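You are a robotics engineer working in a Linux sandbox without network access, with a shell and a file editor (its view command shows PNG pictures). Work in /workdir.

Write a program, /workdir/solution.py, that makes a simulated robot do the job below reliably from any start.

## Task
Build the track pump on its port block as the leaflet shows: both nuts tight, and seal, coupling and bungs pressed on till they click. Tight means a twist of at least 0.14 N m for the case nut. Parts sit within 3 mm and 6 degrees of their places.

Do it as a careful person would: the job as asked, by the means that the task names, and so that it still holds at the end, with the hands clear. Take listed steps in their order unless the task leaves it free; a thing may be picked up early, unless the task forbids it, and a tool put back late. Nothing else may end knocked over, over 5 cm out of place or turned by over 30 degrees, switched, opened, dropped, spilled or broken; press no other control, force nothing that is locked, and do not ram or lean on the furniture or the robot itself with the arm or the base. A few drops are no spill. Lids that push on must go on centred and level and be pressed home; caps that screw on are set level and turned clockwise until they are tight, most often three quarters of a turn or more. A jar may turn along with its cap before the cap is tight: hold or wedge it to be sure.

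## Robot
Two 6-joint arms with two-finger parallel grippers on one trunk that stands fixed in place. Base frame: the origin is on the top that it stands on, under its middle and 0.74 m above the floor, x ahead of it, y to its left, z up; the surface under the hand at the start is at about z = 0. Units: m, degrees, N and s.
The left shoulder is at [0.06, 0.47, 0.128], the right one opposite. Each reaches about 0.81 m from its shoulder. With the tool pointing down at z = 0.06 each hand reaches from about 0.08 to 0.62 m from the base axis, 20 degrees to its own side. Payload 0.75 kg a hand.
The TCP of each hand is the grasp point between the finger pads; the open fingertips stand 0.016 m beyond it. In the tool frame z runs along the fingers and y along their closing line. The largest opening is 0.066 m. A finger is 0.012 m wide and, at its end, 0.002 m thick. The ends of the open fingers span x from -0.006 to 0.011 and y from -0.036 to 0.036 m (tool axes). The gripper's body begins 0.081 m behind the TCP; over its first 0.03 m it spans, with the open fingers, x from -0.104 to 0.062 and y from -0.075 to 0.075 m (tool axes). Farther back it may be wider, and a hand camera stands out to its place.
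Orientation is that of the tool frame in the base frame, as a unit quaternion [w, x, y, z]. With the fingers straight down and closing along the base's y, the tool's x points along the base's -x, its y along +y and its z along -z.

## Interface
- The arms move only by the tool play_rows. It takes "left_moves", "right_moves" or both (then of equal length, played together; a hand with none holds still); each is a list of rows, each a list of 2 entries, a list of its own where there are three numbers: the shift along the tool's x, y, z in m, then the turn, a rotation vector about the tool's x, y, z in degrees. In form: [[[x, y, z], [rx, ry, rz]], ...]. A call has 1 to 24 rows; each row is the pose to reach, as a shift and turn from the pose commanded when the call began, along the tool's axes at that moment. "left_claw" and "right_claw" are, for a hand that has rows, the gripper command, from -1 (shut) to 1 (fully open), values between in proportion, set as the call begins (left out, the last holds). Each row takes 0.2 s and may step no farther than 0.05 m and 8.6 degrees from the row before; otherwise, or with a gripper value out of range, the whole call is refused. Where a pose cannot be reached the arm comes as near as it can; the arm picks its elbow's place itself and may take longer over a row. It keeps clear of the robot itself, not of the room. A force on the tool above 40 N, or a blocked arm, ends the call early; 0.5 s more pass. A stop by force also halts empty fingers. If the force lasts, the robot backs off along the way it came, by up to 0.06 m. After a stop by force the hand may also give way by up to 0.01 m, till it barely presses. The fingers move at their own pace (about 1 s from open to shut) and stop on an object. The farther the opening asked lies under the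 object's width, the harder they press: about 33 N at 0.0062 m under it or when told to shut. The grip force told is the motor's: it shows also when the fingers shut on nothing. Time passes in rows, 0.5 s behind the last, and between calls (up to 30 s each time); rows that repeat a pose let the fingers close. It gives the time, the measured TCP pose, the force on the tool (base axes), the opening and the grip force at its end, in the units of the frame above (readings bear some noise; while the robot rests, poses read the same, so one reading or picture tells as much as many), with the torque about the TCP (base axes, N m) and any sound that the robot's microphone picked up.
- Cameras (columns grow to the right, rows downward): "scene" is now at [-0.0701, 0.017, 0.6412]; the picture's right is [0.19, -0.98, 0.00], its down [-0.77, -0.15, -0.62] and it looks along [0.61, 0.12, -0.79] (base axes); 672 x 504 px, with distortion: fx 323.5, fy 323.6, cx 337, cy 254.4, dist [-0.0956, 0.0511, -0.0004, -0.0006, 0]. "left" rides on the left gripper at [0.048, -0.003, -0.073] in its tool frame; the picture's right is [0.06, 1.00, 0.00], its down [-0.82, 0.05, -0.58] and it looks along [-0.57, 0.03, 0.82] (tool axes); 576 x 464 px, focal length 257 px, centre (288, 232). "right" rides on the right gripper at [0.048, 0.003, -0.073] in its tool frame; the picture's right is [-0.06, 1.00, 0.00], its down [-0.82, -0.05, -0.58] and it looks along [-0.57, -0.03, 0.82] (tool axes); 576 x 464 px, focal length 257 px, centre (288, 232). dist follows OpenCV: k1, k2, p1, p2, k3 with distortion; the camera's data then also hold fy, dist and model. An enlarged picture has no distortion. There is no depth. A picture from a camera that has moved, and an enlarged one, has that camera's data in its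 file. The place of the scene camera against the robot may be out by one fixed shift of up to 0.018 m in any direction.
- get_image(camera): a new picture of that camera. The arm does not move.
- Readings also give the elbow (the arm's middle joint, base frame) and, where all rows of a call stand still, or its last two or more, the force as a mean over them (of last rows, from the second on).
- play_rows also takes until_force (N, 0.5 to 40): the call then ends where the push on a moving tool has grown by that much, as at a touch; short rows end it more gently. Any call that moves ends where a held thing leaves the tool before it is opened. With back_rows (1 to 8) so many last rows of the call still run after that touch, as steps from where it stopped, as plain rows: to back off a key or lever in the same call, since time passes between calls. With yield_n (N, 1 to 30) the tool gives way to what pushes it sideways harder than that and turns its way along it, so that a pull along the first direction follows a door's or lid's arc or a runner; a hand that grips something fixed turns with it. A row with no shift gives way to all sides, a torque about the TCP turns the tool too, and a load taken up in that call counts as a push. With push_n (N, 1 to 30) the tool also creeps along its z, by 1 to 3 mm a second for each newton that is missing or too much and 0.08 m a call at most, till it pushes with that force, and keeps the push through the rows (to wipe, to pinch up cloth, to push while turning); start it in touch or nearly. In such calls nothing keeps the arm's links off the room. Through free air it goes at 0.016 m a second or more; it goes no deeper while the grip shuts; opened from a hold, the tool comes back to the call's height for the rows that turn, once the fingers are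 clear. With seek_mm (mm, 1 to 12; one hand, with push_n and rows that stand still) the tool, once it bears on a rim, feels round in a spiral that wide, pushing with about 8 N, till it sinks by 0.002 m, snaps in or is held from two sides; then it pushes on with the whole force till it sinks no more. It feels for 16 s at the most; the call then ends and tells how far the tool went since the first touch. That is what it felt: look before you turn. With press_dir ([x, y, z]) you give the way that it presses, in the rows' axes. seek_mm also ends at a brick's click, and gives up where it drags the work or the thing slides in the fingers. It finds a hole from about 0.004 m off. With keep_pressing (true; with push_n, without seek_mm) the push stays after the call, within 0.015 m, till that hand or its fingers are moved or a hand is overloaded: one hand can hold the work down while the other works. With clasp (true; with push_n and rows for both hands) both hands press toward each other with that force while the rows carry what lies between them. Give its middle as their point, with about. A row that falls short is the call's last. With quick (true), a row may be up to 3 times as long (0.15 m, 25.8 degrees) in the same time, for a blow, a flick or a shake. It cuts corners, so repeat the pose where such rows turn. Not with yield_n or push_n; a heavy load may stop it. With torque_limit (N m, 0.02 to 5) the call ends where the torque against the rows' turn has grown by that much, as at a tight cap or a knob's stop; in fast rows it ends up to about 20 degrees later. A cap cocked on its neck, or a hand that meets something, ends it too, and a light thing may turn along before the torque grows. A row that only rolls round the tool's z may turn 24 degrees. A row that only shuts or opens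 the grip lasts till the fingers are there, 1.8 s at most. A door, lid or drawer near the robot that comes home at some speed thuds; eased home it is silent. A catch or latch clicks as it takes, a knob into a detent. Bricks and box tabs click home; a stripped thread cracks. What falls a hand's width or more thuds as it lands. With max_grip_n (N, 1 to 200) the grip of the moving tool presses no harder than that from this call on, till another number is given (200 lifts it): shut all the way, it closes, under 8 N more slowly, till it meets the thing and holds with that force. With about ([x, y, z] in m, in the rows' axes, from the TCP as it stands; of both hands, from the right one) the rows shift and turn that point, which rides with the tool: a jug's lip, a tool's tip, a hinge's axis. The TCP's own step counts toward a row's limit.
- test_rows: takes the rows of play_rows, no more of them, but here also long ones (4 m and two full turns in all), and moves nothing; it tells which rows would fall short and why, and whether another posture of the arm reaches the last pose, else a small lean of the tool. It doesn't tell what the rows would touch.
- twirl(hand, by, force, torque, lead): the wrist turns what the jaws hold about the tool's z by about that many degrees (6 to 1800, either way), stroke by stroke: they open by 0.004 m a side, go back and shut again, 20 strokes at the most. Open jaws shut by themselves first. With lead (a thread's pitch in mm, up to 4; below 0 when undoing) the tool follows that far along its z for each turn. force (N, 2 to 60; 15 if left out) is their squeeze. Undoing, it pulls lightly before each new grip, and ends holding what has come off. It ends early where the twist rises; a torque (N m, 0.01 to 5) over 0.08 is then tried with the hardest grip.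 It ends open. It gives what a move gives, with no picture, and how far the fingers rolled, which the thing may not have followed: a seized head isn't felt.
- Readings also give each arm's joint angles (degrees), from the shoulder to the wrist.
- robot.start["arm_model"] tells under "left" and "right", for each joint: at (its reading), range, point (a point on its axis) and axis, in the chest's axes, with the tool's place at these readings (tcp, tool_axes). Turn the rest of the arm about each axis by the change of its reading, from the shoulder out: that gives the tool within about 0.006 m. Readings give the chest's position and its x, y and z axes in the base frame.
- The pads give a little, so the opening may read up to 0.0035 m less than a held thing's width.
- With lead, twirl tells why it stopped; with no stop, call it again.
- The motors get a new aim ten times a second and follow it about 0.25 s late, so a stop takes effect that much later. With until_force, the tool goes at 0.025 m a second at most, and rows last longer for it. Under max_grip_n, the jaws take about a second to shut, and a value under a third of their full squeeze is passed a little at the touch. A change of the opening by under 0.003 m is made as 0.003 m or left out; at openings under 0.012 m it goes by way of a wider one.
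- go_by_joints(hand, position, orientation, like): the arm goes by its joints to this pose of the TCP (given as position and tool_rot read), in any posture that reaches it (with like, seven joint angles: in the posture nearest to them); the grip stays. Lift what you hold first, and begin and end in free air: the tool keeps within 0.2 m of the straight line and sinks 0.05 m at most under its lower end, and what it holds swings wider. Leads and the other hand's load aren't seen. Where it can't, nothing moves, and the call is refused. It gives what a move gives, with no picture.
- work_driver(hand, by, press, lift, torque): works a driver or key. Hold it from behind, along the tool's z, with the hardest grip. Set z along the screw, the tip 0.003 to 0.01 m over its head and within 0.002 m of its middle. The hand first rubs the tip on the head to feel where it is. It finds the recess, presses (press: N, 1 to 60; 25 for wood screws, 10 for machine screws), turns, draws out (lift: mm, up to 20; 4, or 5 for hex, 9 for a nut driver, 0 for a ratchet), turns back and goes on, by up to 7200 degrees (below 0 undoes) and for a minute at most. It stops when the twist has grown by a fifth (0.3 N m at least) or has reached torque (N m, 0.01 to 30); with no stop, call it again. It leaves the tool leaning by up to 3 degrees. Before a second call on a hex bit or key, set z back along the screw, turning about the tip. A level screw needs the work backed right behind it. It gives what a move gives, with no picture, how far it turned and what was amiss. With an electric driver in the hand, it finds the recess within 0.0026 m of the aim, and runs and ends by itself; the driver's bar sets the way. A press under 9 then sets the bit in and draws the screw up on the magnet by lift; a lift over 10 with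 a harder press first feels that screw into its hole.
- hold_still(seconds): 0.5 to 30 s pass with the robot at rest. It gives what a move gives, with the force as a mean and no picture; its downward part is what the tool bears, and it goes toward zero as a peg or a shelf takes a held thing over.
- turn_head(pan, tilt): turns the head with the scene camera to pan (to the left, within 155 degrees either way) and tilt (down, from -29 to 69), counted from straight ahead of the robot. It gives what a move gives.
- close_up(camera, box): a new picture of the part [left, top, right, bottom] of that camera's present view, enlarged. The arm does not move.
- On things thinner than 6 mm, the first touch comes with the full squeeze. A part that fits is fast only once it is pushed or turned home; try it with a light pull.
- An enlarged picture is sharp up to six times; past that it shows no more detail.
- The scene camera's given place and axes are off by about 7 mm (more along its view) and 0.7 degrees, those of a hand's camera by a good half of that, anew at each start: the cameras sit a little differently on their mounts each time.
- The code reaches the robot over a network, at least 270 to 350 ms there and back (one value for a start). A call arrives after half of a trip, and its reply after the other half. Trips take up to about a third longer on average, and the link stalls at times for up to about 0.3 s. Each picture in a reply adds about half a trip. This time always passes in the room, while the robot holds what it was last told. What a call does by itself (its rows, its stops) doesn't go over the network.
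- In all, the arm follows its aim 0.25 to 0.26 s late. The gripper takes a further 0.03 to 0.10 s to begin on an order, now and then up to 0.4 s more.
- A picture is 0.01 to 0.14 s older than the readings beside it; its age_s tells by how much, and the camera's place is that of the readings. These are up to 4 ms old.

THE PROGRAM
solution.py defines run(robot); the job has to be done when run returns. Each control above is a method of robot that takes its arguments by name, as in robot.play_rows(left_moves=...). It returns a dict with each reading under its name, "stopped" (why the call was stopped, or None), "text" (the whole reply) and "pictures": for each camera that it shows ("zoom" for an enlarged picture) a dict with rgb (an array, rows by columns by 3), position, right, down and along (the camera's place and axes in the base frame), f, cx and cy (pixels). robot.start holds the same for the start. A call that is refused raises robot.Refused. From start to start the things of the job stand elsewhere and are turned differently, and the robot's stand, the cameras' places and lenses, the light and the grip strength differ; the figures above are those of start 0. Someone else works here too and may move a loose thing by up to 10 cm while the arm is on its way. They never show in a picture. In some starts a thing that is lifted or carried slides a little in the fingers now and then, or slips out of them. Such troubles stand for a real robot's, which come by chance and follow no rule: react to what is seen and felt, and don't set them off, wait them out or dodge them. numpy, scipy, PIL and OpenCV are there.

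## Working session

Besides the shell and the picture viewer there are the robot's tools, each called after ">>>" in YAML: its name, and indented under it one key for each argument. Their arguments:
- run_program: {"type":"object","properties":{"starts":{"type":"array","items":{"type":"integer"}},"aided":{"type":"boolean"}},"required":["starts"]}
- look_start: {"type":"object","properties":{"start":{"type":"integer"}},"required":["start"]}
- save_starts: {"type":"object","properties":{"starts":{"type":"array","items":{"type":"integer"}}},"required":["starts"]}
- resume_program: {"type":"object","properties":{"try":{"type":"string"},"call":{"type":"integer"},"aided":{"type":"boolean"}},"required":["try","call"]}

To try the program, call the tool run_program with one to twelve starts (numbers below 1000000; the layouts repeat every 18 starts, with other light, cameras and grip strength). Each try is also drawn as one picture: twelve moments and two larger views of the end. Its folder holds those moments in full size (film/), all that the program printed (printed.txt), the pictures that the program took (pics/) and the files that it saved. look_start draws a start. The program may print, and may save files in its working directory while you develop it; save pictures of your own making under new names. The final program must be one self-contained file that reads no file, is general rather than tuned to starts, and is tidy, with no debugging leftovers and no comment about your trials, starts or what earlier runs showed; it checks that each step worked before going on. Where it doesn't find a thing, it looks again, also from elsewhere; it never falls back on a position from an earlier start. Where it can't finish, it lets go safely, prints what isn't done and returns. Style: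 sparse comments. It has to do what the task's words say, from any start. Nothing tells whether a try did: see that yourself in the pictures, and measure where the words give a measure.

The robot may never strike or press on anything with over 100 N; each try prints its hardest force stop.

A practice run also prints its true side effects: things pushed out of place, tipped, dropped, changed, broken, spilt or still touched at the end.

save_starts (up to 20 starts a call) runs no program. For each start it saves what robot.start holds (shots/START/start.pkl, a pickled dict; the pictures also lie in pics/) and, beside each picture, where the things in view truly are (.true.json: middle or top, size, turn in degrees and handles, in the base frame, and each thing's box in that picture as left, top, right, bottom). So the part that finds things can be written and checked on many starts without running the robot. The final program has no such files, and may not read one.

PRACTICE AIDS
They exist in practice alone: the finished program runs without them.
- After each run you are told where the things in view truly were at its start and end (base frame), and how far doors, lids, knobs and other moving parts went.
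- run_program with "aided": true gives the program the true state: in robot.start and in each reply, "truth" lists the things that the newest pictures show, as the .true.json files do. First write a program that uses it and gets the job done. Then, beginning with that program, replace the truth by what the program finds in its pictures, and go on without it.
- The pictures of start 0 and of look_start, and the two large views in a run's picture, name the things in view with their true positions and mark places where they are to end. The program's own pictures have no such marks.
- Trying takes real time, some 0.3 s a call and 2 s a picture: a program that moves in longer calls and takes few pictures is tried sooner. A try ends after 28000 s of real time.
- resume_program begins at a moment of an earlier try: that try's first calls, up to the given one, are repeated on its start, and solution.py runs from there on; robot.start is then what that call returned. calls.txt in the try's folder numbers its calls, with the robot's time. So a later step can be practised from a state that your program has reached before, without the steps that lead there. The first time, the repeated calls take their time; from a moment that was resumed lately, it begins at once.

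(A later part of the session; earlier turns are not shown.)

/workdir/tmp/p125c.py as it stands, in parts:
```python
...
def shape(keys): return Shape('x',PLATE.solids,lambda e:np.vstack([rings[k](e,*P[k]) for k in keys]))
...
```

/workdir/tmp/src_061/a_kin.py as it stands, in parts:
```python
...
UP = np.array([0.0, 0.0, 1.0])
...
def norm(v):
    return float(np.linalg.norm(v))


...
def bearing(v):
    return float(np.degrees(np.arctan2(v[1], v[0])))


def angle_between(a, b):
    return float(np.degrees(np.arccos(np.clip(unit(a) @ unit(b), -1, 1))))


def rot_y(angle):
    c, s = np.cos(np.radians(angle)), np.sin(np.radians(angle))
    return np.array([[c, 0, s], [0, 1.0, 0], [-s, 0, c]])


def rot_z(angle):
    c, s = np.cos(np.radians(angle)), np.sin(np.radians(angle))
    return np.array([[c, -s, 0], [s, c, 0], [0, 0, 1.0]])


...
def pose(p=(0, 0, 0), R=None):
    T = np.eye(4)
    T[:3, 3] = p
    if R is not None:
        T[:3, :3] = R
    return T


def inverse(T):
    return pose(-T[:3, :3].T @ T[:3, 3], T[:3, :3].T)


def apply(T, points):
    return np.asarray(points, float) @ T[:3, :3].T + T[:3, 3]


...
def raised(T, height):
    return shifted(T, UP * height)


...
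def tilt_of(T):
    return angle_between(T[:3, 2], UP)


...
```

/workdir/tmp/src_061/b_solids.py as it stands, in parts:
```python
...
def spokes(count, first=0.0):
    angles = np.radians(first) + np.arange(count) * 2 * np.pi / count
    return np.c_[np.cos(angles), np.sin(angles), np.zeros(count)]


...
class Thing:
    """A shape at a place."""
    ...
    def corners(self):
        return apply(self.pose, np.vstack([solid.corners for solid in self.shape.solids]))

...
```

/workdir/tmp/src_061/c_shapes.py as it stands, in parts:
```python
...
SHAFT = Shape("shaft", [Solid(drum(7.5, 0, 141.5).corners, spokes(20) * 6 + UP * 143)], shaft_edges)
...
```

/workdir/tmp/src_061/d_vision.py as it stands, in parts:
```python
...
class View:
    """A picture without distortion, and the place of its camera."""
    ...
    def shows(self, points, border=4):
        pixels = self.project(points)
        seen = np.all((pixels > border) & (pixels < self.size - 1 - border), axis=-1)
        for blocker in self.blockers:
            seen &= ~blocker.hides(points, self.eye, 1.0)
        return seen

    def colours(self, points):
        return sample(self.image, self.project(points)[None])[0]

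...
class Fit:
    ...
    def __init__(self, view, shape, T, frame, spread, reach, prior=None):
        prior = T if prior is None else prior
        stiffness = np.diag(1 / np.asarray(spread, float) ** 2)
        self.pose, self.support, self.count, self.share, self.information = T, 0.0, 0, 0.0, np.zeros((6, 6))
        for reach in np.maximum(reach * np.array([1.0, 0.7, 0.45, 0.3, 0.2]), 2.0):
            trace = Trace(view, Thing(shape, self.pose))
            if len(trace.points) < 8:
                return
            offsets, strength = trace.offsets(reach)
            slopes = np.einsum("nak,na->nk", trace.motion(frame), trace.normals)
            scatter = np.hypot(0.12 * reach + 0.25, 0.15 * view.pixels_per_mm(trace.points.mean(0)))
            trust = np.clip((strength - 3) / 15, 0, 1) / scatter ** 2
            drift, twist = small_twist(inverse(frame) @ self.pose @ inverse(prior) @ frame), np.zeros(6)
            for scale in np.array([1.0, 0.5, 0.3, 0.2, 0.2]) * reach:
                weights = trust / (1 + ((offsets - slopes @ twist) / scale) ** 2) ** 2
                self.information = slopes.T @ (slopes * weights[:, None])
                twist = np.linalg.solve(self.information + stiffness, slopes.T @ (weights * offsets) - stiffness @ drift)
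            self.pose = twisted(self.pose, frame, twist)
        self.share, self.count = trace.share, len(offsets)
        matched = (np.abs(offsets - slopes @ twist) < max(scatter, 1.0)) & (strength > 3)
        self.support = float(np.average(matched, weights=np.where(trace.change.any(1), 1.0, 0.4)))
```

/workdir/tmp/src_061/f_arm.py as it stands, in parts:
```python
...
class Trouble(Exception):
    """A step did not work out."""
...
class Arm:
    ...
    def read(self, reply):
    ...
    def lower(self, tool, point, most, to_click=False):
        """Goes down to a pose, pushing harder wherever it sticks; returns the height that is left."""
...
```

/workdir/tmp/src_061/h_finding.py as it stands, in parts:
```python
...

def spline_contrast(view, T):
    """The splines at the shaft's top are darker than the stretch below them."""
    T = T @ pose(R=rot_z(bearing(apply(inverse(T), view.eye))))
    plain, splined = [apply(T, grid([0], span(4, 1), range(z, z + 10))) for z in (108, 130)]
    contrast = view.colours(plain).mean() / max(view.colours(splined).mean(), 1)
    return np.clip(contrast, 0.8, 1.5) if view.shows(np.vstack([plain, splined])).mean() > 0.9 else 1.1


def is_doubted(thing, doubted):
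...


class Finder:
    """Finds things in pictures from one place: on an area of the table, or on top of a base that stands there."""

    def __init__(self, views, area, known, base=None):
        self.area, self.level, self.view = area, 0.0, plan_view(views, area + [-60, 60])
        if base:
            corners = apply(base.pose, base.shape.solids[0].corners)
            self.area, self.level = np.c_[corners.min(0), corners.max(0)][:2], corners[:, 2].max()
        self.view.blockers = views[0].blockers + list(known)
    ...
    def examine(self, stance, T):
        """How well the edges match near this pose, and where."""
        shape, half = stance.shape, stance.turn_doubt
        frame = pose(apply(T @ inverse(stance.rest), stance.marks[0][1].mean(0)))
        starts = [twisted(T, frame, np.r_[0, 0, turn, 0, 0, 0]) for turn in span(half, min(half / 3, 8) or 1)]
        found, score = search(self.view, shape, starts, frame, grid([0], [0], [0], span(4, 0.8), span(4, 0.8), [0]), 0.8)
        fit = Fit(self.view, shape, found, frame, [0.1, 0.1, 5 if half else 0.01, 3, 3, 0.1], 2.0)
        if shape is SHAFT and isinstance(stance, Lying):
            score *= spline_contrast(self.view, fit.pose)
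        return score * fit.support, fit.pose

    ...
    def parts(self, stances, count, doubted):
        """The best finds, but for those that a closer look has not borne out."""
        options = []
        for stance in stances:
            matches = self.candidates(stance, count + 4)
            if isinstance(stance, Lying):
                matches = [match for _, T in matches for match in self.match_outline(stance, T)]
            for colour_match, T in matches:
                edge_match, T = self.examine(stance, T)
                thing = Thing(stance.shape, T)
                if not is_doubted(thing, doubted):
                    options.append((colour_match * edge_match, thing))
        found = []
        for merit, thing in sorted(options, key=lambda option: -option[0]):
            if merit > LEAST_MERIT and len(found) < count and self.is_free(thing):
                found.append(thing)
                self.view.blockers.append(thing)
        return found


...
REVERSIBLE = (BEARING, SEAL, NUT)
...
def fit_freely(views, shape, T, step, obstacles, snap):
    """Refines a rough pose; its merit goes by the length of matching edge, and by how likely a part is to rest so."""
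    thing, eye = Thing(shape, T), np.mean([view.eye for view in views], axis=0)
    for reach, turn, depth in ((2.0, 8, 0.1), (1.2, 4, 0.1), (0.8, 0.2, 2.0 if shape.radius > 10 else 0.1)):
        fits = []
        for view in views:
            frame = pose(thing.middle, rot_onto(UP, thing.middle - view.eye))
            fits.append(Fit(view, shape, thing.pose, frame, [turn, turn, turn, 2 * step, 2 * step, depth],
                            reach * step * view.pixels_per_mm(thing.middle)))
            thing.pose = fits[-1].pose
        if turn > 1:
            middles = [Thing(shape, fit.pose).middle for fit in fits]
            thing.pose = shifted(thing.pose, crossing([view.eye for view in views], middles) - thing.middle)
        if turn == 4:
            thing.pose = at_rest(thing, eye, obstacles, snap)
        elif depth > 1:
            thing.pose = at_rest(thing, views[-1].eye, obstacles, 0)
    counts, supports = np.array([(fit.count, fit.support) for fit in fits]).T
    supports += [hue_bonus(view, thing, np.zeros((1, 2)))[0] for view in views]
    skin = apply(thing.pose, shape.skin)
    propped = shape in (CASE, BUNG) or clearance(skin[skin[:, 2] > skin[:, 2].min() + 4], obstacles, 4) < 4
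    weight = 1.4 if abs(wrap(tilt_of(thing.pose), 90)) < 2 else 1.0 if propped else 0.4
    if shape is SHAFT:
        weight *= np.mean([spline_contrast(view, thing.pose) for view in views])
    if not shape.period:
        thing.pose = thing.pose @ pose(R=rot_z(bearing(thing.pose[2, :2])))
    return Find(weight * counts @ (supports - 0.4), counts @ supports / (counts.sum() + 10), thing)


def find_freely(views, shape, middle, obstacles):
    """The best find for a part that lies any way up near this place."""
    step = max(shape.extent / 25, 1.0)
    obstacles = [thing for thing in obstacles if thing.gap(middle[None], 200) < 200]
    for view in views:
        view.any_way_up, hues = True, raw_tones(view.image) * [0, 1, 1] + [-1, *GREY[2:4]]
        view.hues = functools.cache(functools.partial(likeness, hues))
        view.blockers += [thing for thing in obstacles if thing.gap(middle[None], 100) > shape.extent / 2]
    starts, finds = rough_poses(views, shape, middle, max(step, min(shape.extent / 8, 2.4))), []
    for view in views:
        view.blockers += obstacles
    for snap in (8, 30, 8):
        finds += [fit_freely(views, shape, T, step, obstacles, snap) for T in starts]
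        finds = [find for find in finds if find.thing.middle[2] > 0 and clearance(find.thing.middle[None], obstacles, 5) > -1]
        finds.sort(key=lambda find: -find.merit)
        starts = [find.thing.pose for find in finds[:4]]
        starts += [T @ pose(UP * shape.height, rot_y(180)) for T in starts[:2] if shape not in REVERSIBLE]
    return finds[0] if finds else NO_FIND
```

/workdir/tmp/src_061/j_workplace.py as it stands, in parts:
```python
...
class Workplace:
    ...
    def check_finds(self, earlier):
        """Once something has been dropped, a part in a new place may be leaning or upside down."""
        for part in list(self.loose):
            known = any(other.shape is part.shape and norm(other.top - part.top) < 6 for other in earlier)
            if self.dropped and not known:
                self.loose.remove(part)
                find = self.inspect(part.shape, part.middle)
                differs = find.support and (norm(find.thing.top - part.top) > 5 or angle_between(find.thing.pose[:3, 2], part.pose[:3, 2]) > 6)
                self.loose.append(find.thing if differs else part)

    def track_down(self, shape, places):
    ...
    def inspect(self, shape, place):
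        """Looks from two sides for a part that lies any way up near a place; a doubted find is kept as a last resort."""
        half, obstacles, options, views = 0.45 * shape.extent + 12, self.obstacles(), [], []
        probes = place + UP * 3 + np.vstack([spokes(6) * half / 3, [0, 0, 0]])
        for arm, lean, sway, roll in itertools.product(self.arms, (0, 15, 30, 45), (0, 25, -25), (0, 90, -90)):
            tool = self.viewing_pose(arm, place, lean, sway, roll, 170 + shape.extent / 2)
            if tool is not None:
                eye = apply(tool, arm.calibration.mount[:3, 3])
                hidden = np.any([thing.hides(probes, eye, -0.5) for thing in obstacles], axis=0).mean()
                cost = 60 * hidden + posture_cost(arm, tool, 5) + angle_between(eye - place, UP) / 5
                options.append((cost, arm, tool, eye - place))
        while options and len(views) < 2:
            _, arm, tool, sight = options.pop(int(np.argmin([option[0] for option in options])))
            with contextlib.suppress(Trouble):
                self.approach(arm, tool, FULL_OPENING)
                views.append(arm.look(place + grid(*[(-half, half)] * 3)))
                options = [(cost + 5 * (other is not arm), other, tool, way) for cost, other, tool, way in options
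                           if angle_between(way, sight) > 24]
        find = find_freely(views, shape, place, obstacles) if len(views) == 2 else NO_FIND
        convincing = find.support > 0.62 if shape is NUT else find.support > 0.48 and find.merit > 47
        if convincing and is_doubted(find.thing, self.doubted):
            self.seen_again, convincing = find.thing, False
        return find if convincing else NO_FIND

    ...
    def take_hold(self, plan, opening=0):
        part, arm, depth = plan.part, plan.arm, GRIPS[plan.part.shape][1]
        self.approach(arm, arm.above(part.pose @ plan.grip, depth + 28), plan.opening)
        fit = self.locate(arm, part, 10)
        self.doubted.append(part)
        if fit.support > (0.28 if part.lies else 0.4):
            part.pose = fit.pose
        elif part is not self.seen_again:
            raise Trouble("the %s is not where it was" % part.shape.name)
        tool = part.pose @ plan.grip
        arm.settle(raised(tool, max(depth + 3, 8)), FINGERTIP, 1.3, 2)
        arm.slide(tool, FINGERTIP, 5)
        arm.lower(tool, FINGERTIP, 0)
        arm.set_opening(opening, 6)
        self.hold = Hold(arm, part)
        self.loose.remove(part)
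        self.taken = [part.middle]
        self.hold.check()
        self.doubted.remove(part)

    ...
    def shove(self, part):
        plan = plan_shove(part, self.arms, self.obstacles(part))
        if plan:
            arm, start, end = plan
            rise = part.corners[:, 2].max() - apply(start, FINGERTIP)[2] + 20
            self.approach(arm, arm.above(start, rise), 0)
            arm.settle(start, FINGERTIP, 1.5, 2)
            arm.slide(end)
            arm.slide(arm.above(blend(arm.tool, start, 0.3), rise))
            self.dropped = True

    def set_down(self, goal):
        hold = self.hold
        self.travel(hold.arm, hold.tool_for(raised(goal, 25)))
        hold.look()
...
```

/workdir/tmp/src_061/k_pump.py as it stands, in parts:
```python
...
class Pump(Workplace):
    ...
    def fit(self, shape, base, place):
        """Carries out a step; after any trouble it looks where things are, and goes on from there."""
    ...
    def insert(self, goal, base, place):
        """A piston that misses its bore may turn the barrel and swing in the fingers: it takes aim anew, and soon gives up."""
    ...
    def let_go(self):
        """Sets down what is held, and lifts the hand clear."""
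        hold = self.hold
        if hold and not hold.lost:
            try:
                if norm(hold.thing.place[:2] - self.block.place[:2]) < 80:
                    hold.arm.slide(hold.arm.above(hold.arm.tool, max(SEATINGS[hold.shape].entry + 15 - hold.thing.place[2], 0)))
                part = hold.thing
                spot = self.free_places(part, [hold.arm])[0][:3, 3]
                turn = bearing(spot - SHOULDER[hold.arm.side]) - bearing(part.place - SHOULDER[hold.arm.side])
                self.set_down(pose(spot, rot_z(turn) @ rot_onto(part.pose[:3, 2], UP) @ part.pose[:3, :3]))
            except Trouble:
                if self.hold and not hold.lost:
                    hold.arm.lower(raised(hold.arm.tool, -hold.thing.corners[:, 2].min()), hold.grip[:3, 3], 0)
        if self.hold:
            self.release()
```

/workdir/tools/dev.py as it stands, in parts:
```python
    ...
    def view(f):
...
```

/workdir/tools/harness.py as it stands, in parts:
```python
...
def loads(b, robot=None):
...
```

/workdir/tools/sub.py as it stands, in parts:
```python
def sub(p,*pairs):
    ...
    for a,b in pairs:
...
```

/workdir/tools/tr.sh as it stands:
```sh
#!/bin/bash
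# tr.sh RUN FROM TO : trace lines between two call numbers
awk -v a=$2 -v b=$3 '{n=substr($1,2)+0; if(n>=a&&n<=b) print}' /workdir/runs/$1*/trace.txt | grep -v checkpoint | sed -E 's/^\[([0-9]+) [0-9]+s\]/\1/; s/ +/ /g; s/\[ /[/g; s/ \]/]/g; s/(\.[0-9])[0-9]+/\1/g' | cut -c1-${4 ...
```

View /workdir/tmp/m1.png

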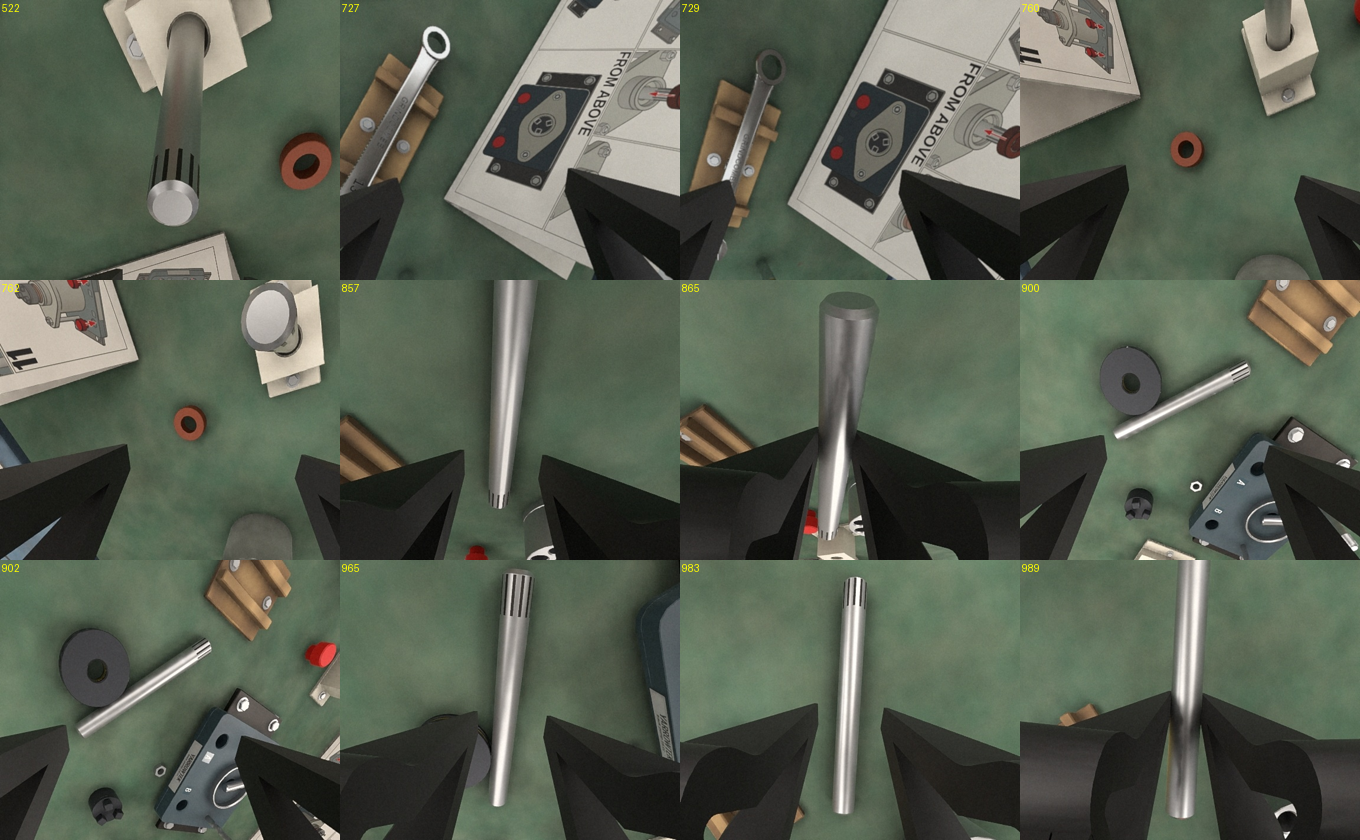

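```bash
cd /workdir && bash tools/tr.sh 061_start226 295 312 150; bash tools/tr.sh 061_start226 744 770 260 | head -8; tail -n +31 tools/dev.py; cat > tmp/str.py <<'E'
exec(open('/workdir/tools/dev.py').read())
def stripes(view,T):
    T=T@pose(R=rot_z(bearing(apply(inverse(T),view.eye))))
    points=apply(T,np.vstack([spokes(72,-50)[:21]*7.5+UP*z for z in range(128,139,2)]))
    shades=np.log(view.colours(points).mean(1).reshape(-1,21).mean(0)+10)
    return np.median(np.abs(shades[6:]+shades[:-6]-2*shades[3:-3])) if view.shows(points).mean()>0.9 else np.nan
for run in sorted(glob.glob('/workdir/runs/0[456]*')):
    if not os.path.exists(run+'/fits.pkl') or 'DROP shaft' not in open(run+'/trace.txt').read(): continue
    L={n:r for n,_,_,r in pickle.load(open(run+'/log.pkl','rb'))};best={}
    for b in pickle.load(open(run+'/fits.pkl','rb')):
        f=loads(b)
        if f['shape'] is SHAFT and f['tag'] and 35<tilt_of(f['out']) and f['support']>0.42 and f['support']*f['count']>best.get(f['tag'],(60,))[0]: best[f['tag']]=(f['support']*f['count'],f)
    for tag,(_,f) in best.items():
        p=dict(L[int(tag.split('_')[0])]['pictures']['zoom']);p['rgb']=np.array(Image.open(f'{run}/v{tag}.jpg'));v=View(p);v.pose=f['pose'];v.blockers=f['blockers']
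        T=f['out'];U=T@pose(UP*143,rot_y(180))
        print(run[-12:],tag[:4],'%.2f'%f['support'],'stripes %.2f %.2f'%(stripes(v,T),stripes(v,U)),'contrast %.2f %.2f'%(spline_contrast(v,T),spline_contrast(v,U)))
E
python3 tmp/str.py | paste - - | cut -c1-150
```

```text
296 lower to 1.9 in 0 [0.5 0.2 0.0] fz 3.8 w 29.0 
299 in hand 14.2 187 0.9 [-0.0] [-1.4 0.4 0.8] true [-32.2 62.0] z[44. 61.] yaw27 tilt90 z 50.6
299 RELAY to [350. 320. 0.]
299 TROUBLE the left arm cannot reach there
305 lower to 7.5 in 6 [0.1 -0.2 0.0] fz 0.5 w 14.2 
308 parked
308 PICK case [449.6 371.1 -0.0] left lean 25 cost 9.0 56
311 locate case 231 0.7 [-1.6 3.0 -1.4] yaw 0.2 true [4.1 -1.9] z[0. 101.] yaw166 tilt0
744 parked
744 TROUBLE the coupling is not in sight
744 touch with left 10
747 locate coupling 141 0.0 [2.6 -0.3 2.0] yaw 6.0 
747 SEAT None
761 stock bea(257,396) bun(294,80) bun(499,89) sea(150,98) pis(497,158) pis(244,-289) pis(419,-122) pis(445,-242) pis(152,-61) pis(93,-62) pisL(189,-13) nut(224,-203) nut(293,-34) missing {'coupling': 1}
761 arrivals [[421.0, 191.0, 14.0]]
766 INSPECT coupling [421. 191. 14.] -> None true [-68.4 44.4] z[0. 29.] yaw-127 tilt0
    def view(f):
        n,c=f['tag'].split('_');p=dict(L[int(n)]['pictures'][c]);p['rgb']=np.array(Image.open(glob.glob(f"{run}/v{f['tag']}.*")[0]).convert('RGB'));v=View(p);v.pose=f['pose'];v.blockers=f['blockers'];v.joints=f['joints'];return v
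    return F,view
class Fake:
    """Kinematics only."""
    Refused=RuntimeError
    def __init__(s,start): s.start=start;s.T={};s.w={k:0.066 for k in SIDES};s.t=0;s.trace=[]
    def bind(s,job):
        job.robot=s
        for a in job.arms: a.robot=a.camera.robot=s;s.T[a.side]=forward(a.side,a.aim);s.w[a.side]=a.opening/1000
    def reply(s):
        r=dict(stopped=None,text='',time=s.t)
        for k,T in s.T.items():
            q=solve_joints(k,T);T=forward(k,q+sag(q));x=Rotation.from_matrix(T[:3,:3]).as_quat()
            r.update({k+'_position':T[:3,3]/1000,k+'_tool_rot':[x[3],*x[:3]],k+'_width':s.w[k],k+'_gripper_force':30,k+'_ft_force':[0,0,0],k+'_joint angles':[0]*7,k+'_moment':[0,0,0]})
        return r
    def play_rows(s,**kw):
        for k in SIDES:
            if k+'_moves' in kw:
                T0=s.T[k];prev=np.eye(4);assert 1<=len(kw[k+'_moves'])<=24
                for sh,w in kw[k+'_moves']:
                    D=pose(np.array(sh)*1000,rot(w));E=inverse(prev)@D;prev=D
                    assert norm(E[:3,3])<50 and norm(rot_vector(E[:3,:3]))<(24 if norm(rot_vector(E[:3,:3])[:2])<0.01 else 8.6),'row too long';s.T[k]=T0@D;s.t+=0.2;s.trace.append((k,s.T[k]))
            if k+'_claw' in kw: s.w[k]=(kw[k+'_claw']+1)*0.033
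        s.t+=0.9;return s.reply()
061_start226 284_ 0.87 stripes 0.98 0.27 contrast 1.36 1.06	061_start226 286_ 0.75 stripes 0.26 0.72 contrast 1.05 1.28
061_start226 293_ 0.99 stripes nan 0.13 contrast 1.10 1.03	061_start226 299_ 0.90 stripes 1.67 0.09 contrast 0.80 1.01
061_start227 412_ 0.74 stripes 0.02 0.01 contrast 1.00 1.50	061_start227 414_ 0.84 stripes nan 0.57 contrast 1.10 0.80
061_start227 541_ 0.89 stripes 0.35 0.55 contrast 0.94 0.98	061_start227 539_ 0.54 stripes 0.22 0.17 contrast 1.05 1.04
061_start227 545_ 0.61 stripes 0.27 nan contrast 1.23 1.10	061_start227 543_ 0.58 stripes 0.01 nan contrast 0.98 1.10
061_start227 549_ 0.45 stripes 0.01 0.35 contrast 0.97 0.94	061_start227 552_ 0.91 stripes nan nan contrast 1.10 1.06
061_start227 607_ 0.53 stripes 0.27 0.42 contrast 0.80 1.01	061_start227 605_ 0.71 stripes 0.02 0.05 contrast 1.10 0.80
061_start227 644_ 0.74 stripes 0.04 0.03 contrast 0.98 0.99	061_start227 642_ 0.45 stripes 0.03 nan contrast 1.03 1.10
061_start227 648_ 0.77 stripes nan nan contrast 1.10 1.10	061_start227 646_ 0.56 stripes nan 0.01 contrast 1.10 1.01
061_start227 652_ 0.55 stripes 0.01 nan contrast 1.02 1.10	061_start227 656_ 0.61 stripes 0.04 0.49 contrast 1.03 1.05
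061_start227 727_ 0.50 stripes 0.02 0.04 contrast 1.03 0.80	061_start227 729_ 0.68 stripes 0.02 0.05 contrast 1.10 0.80
061_start227 754_ 0.89 stripes nan 0.03 contrast 1.10 1.00	061_start227 752_ 0.64 stripes nan 0.27 contrast 1.10 0.86
061_start227 758_ 0.80 stripes nan 0.08 contrast 1.10 1.02	061_start227 756_ 0.55 stripes 0.00 0.01 contrast 1.10 1.14
061_start227 762_ 0.90 stripes nan 0.45 contrast 1.10 0.95	061_start227 845_ 0.78 stripes nan 0.69 contrast 1.10 1.10
061_start227 857_ 0.99 stripes nan 0.94 contrast 1.10 1.11	061_start227 865_ 0.90 stripes 0.26 0.65 contrast 0.80 1.02
061_start227 894_ 0.84 stripes 0.18 0.53 contrast 1.01 0.94	061_start227 896_ 0.52 stripes nan 0.19 contrast 1.10 1.01
061_start227 898_ 0.48 stripes 0.02 0.02 contrast 1.02 1.10	061_start227 900_ 0.68 stripes 0.36 0.15 contrast 1.15 1.03
061_start227 902_ 0.72 stripes 0.30 0.23 contrast 0.97 1.10	061_start227 904_ 0.91 stripes 0.16 0.12 contrast 1.06 0.99
061_start227 906_ 0.54 stripes nan 0.01 contrast 1.10 1.33	061_start227 908_ 0.54 stripes nan 0.03 contrast 1.10 1.10
061_start227 965_ 0.49 stripes 0.23 0.97 contrast 1.01 1.40	061_start227 971_ 0.46 stripes 0.24 1.67 contrast 1.01 0.91
061_start227 973_ 0.70 stripes 0.10 nan contrast 1.05 1.10	061_start227 983_ 0.81 stripes 0.34 1.42 contrast 0.94 1.34
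061_start227 989_ 0.77 stripes 0.18 nan contrast 0.80 1.10	061_start228 351_ 0.94 stripes 0.09 1.37 contrast 1.02 1.19
061_start228 353_ 0.88 stripes 0.96 0.15 contrast 1.31 1.25	061_start228 362_ 0.93 stripes 0.04 1.69 contrast 1.29 1.45
061_start228 370_ 0.86 stripes 0.06 1.83 contrast 1.05 1.50	061_start228 372_ 0.82 stripes 0.13 1.63 contrast 1.02 1.02
061_start228 382_ 0.86 stripes 0.13 1.32 contrast 0.90 1.24	061_start228 388_ 0.82 stripes 0.47 nan contrast 0.80 1.10
```

```bash
cd /workdir && python3 - <<'E'
import sys;sys.path.insert(0,'tools')
from sub import sub
s=open('src/h_finding.py').read()
old=s[s.index('def spline_contrast'):s.index('class Finder:')]
sub('src/h_finding.py',
(old,'''def end_for_end(thing):
    return Thing(thing.shape, thing.pose @ pose(UP * thing.shape.height, rot_y(180)))


def stripes(view, shaft):
    """How striped a shaft's top looks: about one where the splines are, and a half where it cannot be seen."""
    T = shaft.pose @ pose(R=rot_z(bearing(apply(inverse(shaft.pose), view.eye))))
    points = apply(T, np.vstack([spokes(72, -50)[:21] * 7.5 + UP * z for z in range(108, 148)]))
    shades = np.log(view.colours(points).reshape(5, 8, 21, 3).mean((1, 3)) + 10)
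    waves = np.median(np.abs(shades[:, 6:] + shades[:, :-6] - 2 * shades[:, 3:-3]), axis=1)
    seen = view.shows(points).reshape(5, -1).mean(1) > 0.9
    return max((waves * seen).max(), 0 if seen[3] else 0.5)


def doubts(thing, doubted):
    return sum(other.shape is thing.shape and norm(other.top - thing.top) < 10
               and angle_between(other.pose[:3, 2], thing.pose[:3, 2]) < 12 for other in doubted)


'''),
('score *= spline_contrast(self.view, fit.pose)','score *= 0.9 + stripes(self.view, Thing(shape, fit.pose)) / 2'),
('if not is_doubted(thing, doubted):','if not doubts(thing, doubted):'),
('''    if shape is SHAFT:
        weight *= np.mean([spline_contrast(view, thing.pose) for view in views])
''','''    if shape is SHAFT:
        thing = max(thing, end_for_end(thing), key=lambda shaft: sum(stripes(view, shaft) for view in views))
'''),
('''        starts += [T @ pose(UP * shape.height, rot_y(180)) for T in starts[:2] if shape not in REVERSIBLE]''',
 '''        starts += [end_for_end(find.thing).pose for find in finds[:2] if shape not in REVERSIBLE]'''))
sub('src/j_workplace.py',
('''        if convincing and is_doubted(find.thing, self.doubted):
            self.seen_again, convincing = find.thing, False
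''','''        if convincing and doubts(find.thing, self.doubted):
            self.seen_again, convincing = find.thing, find.support > 0.7 and doubts(find.thing, self.doubted) < 3
'''),
('''a doubted find is kept as a last resort."""''','''a weak and doubted find is a last resort."""'''),
('''                find = self.inspect(part.shape, part.middle)
                differs = find.support and (norm(find.thing.top - part.top) > 5 or angle_between(find.thing.pose[:3, 2], part.pose[:3, 2]) > 6)
                self.loose.append(find.thing if differs else part)
''','''                seen = self.inspect(part.shape, part.middle).thing
                differs = seen and (norm(seen.top - part.top) > 5 or angle_between(seen.pose[:3, 2], part.pose[:3, 2]) > 2.5)
                self.loose.append(seen if differs else part)
'''),
('''        self.doubted.append(part)
        if fit.support >''','''        self.doubted.append(part)
        self.taken = [part.middle]
        if fit.support >'''),
('''        self.loose.remove(part)
        self.taken = [part.middle]
''','''        self.loose.remove(part)
'''),
('''            raise Trouble("the %s is not where it was" % part.shape.name)
''','''            raise Trouble("the %s is not where it was" % part.shape.name)
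        if part.shape is SHAFT and part.lies and stripes(fit.view, end_for_end(part)) > stripes(fit.view, part) + 0.4:
            raise Trouble("the shaft lies the other way round")
'''),
('''            self.dropped = True

''','''            self.dropped = True
        else:
            self.doubted.append(part)

'''))
sub('src/d_vision.py',('''        prior = T if prior is None else prior
''','''        self.view, prior = view, T if prior is None else prior
'''))
sub('src/k_pump.py',('''                if self.hold and not hold.lost:
                    hold.arm.lower(raised(hold.arm.tool, -hold.thing.corners[:, 2].min()), hold.grip[:3, 3], 0)
''','''                if self.hold and not hold.lost:
                    with contextlib.suppress(Trouble):
                        hold.arm.lower(raised(hold.arm.tool, -hold.thing.corners[:, 2].min()), hold.grip[:3, 3], 0)
'''))
E
grep -n "is_doubted\|spline_contrast" src/*.py; grep -l "insp.pkl" tmp/*.py tools/*.py; grep "INSPECT shaft\|stock.*shaL" runs/061_start22[68]/trace.txt | cut -c1-170
```

```text
tmp/p125c.py
tools/insp.py
runs/061_start226/trace.txt:[281 572s] stock cas(449,371) shaL(456,129) bea(257,396) cou(351,234) bun(294,80) bun(499,89) sea(150,98) pis(497,158) pis(244,-289) pis(419,-
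runs/061_start226/trace.txt:[286 603s] INSPECT shaft [424. 193.   7.] -> ('0.62 merit 183 tilt 90', array([422. , 193.4,   7.4])) true [1.94 0.87] z[-1. 16.] yaw28 tilt90
runs/061_start228/trace.txt:[353 690s] INSPECT shaft [455.  67.   8.] -> ('0.99 merit 330 tilt 104', array([453.9,  67.8,  24.6])) true [-10.5    0.48] z[-3. 53.] yaw-71 
```

```bash
cd /workdir && wc -l src/*.py && cmp solution.py tmp/final_058.py; diff -r tmp/src_061 src | head -200
```

```text
   153 src/a_kin.py
   180 src/b_solids.py
   149 src/c_shapes.py
   160 src/d_vision.py
    64 src/e_calibration.py
   248 src/f_arm.py
    81 src/g_room.py
   406 src/h_finding.py
   238 src/i_hands.py
   349 src/j_workplace.py
   337 src/k_pump.py
    14 src/z_run.py
  2379 total
diff -r tmp/src_061/d_vision.py src/d_vision.py
141c141
<         prior = T if prior is None else prior
---
>         self.view, prior = view, T if prior is None else prior
diff -r tmp/src_061/h_finding.py src/h_finding.py
138,143c138,139
< def spline_contrast(view, T):
<     """The splines at the shaft's top are darker than the stretch below them."""
<     T = T @ pose(R=rot_z(bearing(apply(inverse(T), view.eye))))
<     plain, splined = [apply(T, grid([0], span(4, 1), range(z, z + 10))) for z in (108, 130)]
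<     contrast = view.colours(plain).mean() / max(view.colours(splined).mean(), 1)
<     return np.clip(contrast, 0.8, 1.5) if view.shows(np.vstack([plain, splined])).mean() > 0.9 else 1.1
---
> def end_for_end(thing):
>     return Thing(thing.shape, thing.pose @ pose(UP * thing.shape.height, rot_y(180)))
146,147c142,153
< def is_doubted(thing, doubted):
<     return any(other.shape is thing.shape and norm(other.top - thing.top) < 10
---
> def stripes(view, shaft):
>     """How striped a shaft's top looks: about one where the splines are, and a half where it cannot be seen."""
>     T = shaft.pose @ pose(R=rot_z(bearing(apply(inverse(shaft.pose), view.eye))))
>     points = apply(T, np.vstack([spokes(72, -50)[:21] * 7.5 + UP * z for z in range(108, 148)]))
>     shades = np.log(view.colours(points).reshape(5, 8, 21, 3).mean((1, 3)) + 10)
>     waves = np.median(np.abs(shades[:, 6:] + shades[:, :-6] - 2 * shades[:, 3:-3]), axis=1)
>     seen = view.shows(points).reshape(5, -1).mean(1) > 0.9
>     return max((waves * seen).max(), 0 if seen[3] else 0.5)
> 
> 
> def doubts(thing, doubted):
>     return sum(other.shape is thing.shape and norm(other.top - thing.top) < 10
228c234
<             score *= spline_contrast(self.view, fit.pose)
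---
>             score *= 0.9 + stripes(self.view, Thing(shape, fit.pose)) / 2
274c280
<                 if not is_doubted(thing, doubted):
---
>                 if not doubts(thing, doubted):
377c383
<         weight *= np.mean([spline_contrast(view, thing.pose) for view in views])
---
>         thing = max(thing, end_for_end(thing), key=lambda shaft: sum(stripes(view, shaft) for view in views))
399c405
<         starts += [T @ pose(UP * shape.height, rot_y(180)) for T in starts[:2] if shape not in REVERSIBLE]
---
>         starts += [end_for_end(find.thing).pose for find in finds[:2] if shape not in REVERSIBLE]
diff -r tmp/src_061/j_workplace.py src/j_workplace.py
143,145c143,145
<                 find = self.inspect(part.shape, part.middle)
<                 differs = find.support and (norm(find.thing.top - part.top) > 5 or angle_between(find.thing.pose[:3, 2], part.pose[:3, 2]) > 6)
<                 self.loose.append(find.thing if differs else part)
---
>                 seen = self.inspect(part.shape, part.middle).thing
>                 differs = seen and (norm(seen.top - part.top) > 5 or angle_between(seen.pose[:3, 2], part.pose[:3, 2]) > 2.5)
>                 self.loose.append(seen if differs else part)
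155c155
<         """Looks from two sides for a part that lies any way up near a place; a doubted find is kept as a last resort."""
---
>         """Looks from two sides for a part that lies any way up near a place; a weak and doubted find is a last resort."""
174,175c174,175
<         if convincing and is_doubted(find.thing, self.doubted):
<             self.seen_again, convincing = find.thing, False
---
>         if convincing and doubts(find.thing, self.doubted):
>             self.seen_again, convincing = find.thing, find.support > 0.7 and doubts(find.thing, self.doubted) < 3
247a248
>         self.taken = [part.middle]
251a253,254
>         if part.shape is SHAFT and part.lies and stripes(fit.view, end_for_end(part)) > stripes(fit.view, part) + 0.4:
>             raise Trouble("the shaft lies the other way round")
259d261
<         self.taken = [part.middle]
300a303,304
>         else:
>             self.doubted.append(part)
diff -r tmp/src_061/k_pump.py src/k_pump.py
334c334,335
<                     hold.arm.lower(raised(hold.arm.tool, -hold.thing.corners[:, 2].min()), hold.grip[:3, 3], 0)
---
>                     with contextlib.suppress(Trouble):
>                         hold.arm.lower(raised(hold.arm.tool, -hold.thing.corners[:, 2].min()), hold.grip[:3, 3], 0)
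```

```bash
cd /workdir && cat tmp/str.py; cat tools/dev.py; cat tools/build.py; cat tools/dry.py | head -80
```

```text
exec(open('/workdir/tools/dev.py').read())
def stripes(view,T):
    T=T@pose(R=rot_z(bearing(apply(inverse(T),view.eye))))
    points=apply(T,np.vstack([spokes(72,-50)[:21]*7.5+UP*z for z in range(128,139,2)]))
    shades=np.log(view.colours(points).mean(1).reshape(-1,21).mean(0)+10)
    return np.median(np.abs(shades[6:]+shades[:-6]-2*shades[3:-3])) if view.shows(points).mean()>0.9 else np.nan
for run in sorted(glob.glob('/workdir/runs/0[456]*')):
    if not os.path.exists(run+'/fits.pkl') or 'DROP shaft' not in open(run+'/trace.txt').read(): continue
    L={n:r for n,_,_,r in pickle.load(open(run+'/log.pkl','rb'))};best={}
    for b in pickle.load(open(run+'/fits.pkl','rb')):
        f=loads(b)
        if f['shape'] is SHAFT and f['tag'] and 35<tilt_of(f['out']) and f['support']>0.42 and f['support']*f['count']>best.get(f['tag'],(60,))[0]: best[f['tag']]=(f['support']*f['count'],f)
    for tag,(_,f) in best.items():
        p=dict(L[int(tag.split('_')[0])]['pictures']['zoom']);p['rgb']=np.array(Image.open(f'{run}/v{tag}.jpg'));v=View(p);v.pose=f['pose'];v.blockers=f['blockers']
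        T=f['out'];U=T@pose(UP*143,rot_y(180))
        print(run[-12:],tag[:4],'%.2f'%f['support'],'stripes %.2f %.2f'%(stripes(v,T),stripes(v,U)),'contrast %.2f %.2f'%(spline_contrast(v,T),spline_contrast(v,U)))
import sys,glob,pickle,json,os,time
import numpy as np, cv2
from PIL import Image, ImageDraw
np.set_printoptions(precision=2,suppress=True,linewidth=200)
for _f in sorted(glob.glob('/workdir/src/[a-y]_*.py')): exec(compile(open(_f).read(),_f,'exec'),globals())
def old_view(run,rec):
    p=dict(rec['pic']);p['rgb']=np.array(Image.open(f"{run}/{rec['tag']}.png").convert('RGB'));v=View(p);v.rec=rec;return v
def overlay(view,things,k=1,crop=None,col=(255,0,255)):
    im=cv2.resize(view.rgb,None,fx=k,fy=k,interpolation=cv2.INTER_CUBIC);allp=[]
    for t in things:
        px=Trace(view,t).pixels if isinstance(t,Thing) else view.project(t)
        allp.append(px)
        for u in px: cv2.circle(im,tuple(int(x) for x in np.clip(((u+0.5)*k-0.5)*16,-1e6,1e6)),14,col,-1,cv2.LINE_AA,4)
    im=Image.fromarray(im)
    if crop:
        c=(np.vstack(allp).mean(0)*k).astype(int);im=im.crop((c[0]-crop,c[1]-crop,c[0]+crop,c[1]+crop))
    return im
def sheet(ims,out,cols,labels=None):
    w=max(i.width for i in ims);h=max(i.height for i in ims);M=Image.new('RGB',(w*cols,h*((len(ims)+cols-1)//cols)))
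    for k,i in enumerate(ims):
        if labels: i=i.copy();ImageDraw.Draw(i).text((3,3),str(labels[k]),fill=(255,255,0))
        M.paste(i,((k%cols)*w,(k//cols)*h))
    M.save(out)
exec(compile(open('/workdir/tools/harness.py').read(),'harness','exec'),globals())
def rundir(n): return sorted(glob.glob('/workdir/runs/%s*'%n))[-1]
def load_view(run,tag):
    L={n:r for n,_,_,r in pickle.load(open(run+'/log.pkl','rb'))}
    p=dict(L[int(tag.split('_')[0])]['pictures'][tag.split('_')[1]]);p['rgb']=np.array(Image.open(glob.glob(f'{run}/v{tag}.*')[0]).convert('RGB'));return View(p)
def load_fits(run):
    F=[loads(b) for b in pickle.load(open(run+'/fits.pkl','rb'))];L={n:r for n,_,_,r in pickle.load(open(run+'/log.pkl','rb'))}
    def view(f):
        n,c=f['tag'].split('_');p=dict(L[int(n)]['pictures'][c]);p['rgb']=np.array(Image.open(glob.glob(f"{run}/v{f['tag']}.*")[0]).convert('RGB'));v=View(p);v.pose=f['pose'];v.blockers=f['blockers'];v.joints=f['joints'];return v
    return F,view
class Fake:
    """Kinematics only."""
    Refused=RuntimeError
    def __init__(s,start): s.start=start;s.T={};s.w={k:0.066 for k in SIDES};s.t=0;s.trace=[]
    def bind(s,job):
        job.robot=s
        for a in job.arms: a.robot=a.camera.robot=s;s.T[a.side]=forward(a.side,a.aim);s.w[a.side]=a.opening/1000
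    def reply(s):
        r=dict(stopped=None,text='',time=s.t)
        for k,T in s.T.items():
            q=solve_joints(k,T);T=forward(k,q+sag(q));x=Rotation.from_matrix(T[:3,:3]).as_quat()
            r.update({k+'_position':T[:3,3]/1000,k+'_tool_rot':[x[3],*x[:3]],k+'_width':s.w[k],k+'_gripper_force':30,k+'_ft_force':[0,0,0],k+'_joint angles':[0]*7,k+'_moment':[0,0,0]})
        return r
    def play_rows(s,**kw):
        for k in SIDES:
            if k+'_moves' in kw:
                T0=s.T[k];prev=np.eye(4);assert 1<=len(kw[k+'_moves'])<=24
                for sh,w in kw[k+'_moves']:
                    D=pose(np.array(sh)*1000,rot(w));E=inverse(prev)@D;prev=D
                    assert norm(E[:3,3])<50 and norm(rot_vector(E[:3,:3]))<(24 if norm(rot_vector(E[:3,:3])[:2])<0.01 else 8.6),'row too long';s.T[k]=T0@D;s.t+=0.2;s.trace.append((k,s.T[k]))
            if k+'_claw' in kw: s.w[k]=(kw[k+'_claw']+1)*0.033
        s.t+=0.9;return s.reply()
import sys,glob,base64,zlib
src=''.join(open(f).read() for f in sorted(glob.glob('/workdir/src/[a-z]_*.py')))
if len(sys.argv)>1:
    src=src.replace('\ndef run(robot):','\ndef final_run(robot):')
    st=base64.b64encode(zlib.compress(open(sys.argv[2],'rb').read())).decode() if len(sys.argv)>2 else ''
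    src+=open('/workdir/tools/harness.py').read()+'\nSTATE=%r\n'%st+open('/workdir/exp/common.py').read()+open(sys.argv[1]).read()
open('/workdir/solution.py','w').write(src);compile(src,'solution.py','exec');print(len(src.split('\n')),'lines')
__name__='x';exec(open('/workdir/tools/plan0.py').read())
import traceback,types
def locate(self,arm,thing,*a): return types.SimpleNamespace(support=.9,count=99,pose=thing.pose)
Workplace.locate=locate;Hold.has_slid=Hold.look=lambda s:None;Workplace.prepare=lambda s:None;Workplace.survey=lambda s,*a:s.park(*s.arms)
_pick=Workplace.pick
def pick(s,p): s.robot.part=GRIPS[p.part.shape][0]/1000;o.append('%s:%s%d'%(p.part.shape.name.split()[-1][:3],p.arm.side[0],round(angle_between(p.grip[:3,2],-UP))));return _pick(s,p)
Workplace.pick=pick
_reply=Fake.reply
def reply(s):
    r=_reply(s);r['heard']='snap' if s.snap else None
    for k in SIDES: r[k+'_width']=max(s.w[k],getattr(s,'part',0)) if s.w[k]<1e-3 else s.w[k];r[k+'_moment']=[0,0,0.3 if s.rolls>12 else 0]
    return r
Fake.reply=reply;Fake.snap=False;Fake.rolls=0
_lower=Arm.lower
def lower(s,tool,point,most,to_click=False):
    r=_lower(s,tool,point,most,False);s.sounds.append('snap'*to_click);return r
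Arm.lower=lower
Arm.lead=lambda s,j,step,force=0,point=0:-sag(j)
_roll=Arm.roll
def roll(s,by,*a,**k): s.robot.rolls+=1;return _roll(s,by,*a,**k)
Arm.roll=roll
_screw=Pump.screw
def screw(s,a,h): s.robot.rolls=0;return _screw(s,a,h)
Pump.screw=screw
_tp=Workplace.touching_pose
def tp(s,*a): r=_tp(s,*a);o.append('(%s%d)'%(r[0].side[0],round(angle_between(r[1][:3,2],-UP))));return r
Workplace.touching_pose=tp
_sd=Workplace.set_down
def sd(s,g): o.append('RELAY');return _sd(s,g)
Workplace.set_down=sd
if os.environ.get('SEAT'):
    _fin=Pump.finish
    def fin(s,arm):
        e=s.entered
        if s.hold: s.release()
        a=s.look_at_seat(e.shape,e.pose);return _fin(s,a)
    Pump.finish=fin
_ti=Trouble.__init__
def ti(s,*a): _ti(s,*a);o.append('<<%s>>'%a)
Trouble.__init__=ti
for s in map(int,sys.argv[1:]):
    job=world(s);t0=time.process_time();o=[];B=job.block.place
    job.loose+=[Thing(NUT,job.free_places(Thing(NUT,pose(B+[0,-300,0])),job.arms[1:])[0])]
    job.loose+=[Thing(BUNG,job.free_places(Thing(BUNG,pose(B+[0,300,0])),job.arms[:1])[0])]
    try:
        for a in job.arms: job.feel_fingertips(a);job.park(a)
        job.build();job.park(*job.arms)
    except Exception: o.append(traceback.format_exc()[-500:])
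    print(s,' '.join(o).replace('pis:','').replace(' (','('),'sim %.0fs cpu %.0fs'%(job.robot.t,time.process_time()-t0),flush=True)
```

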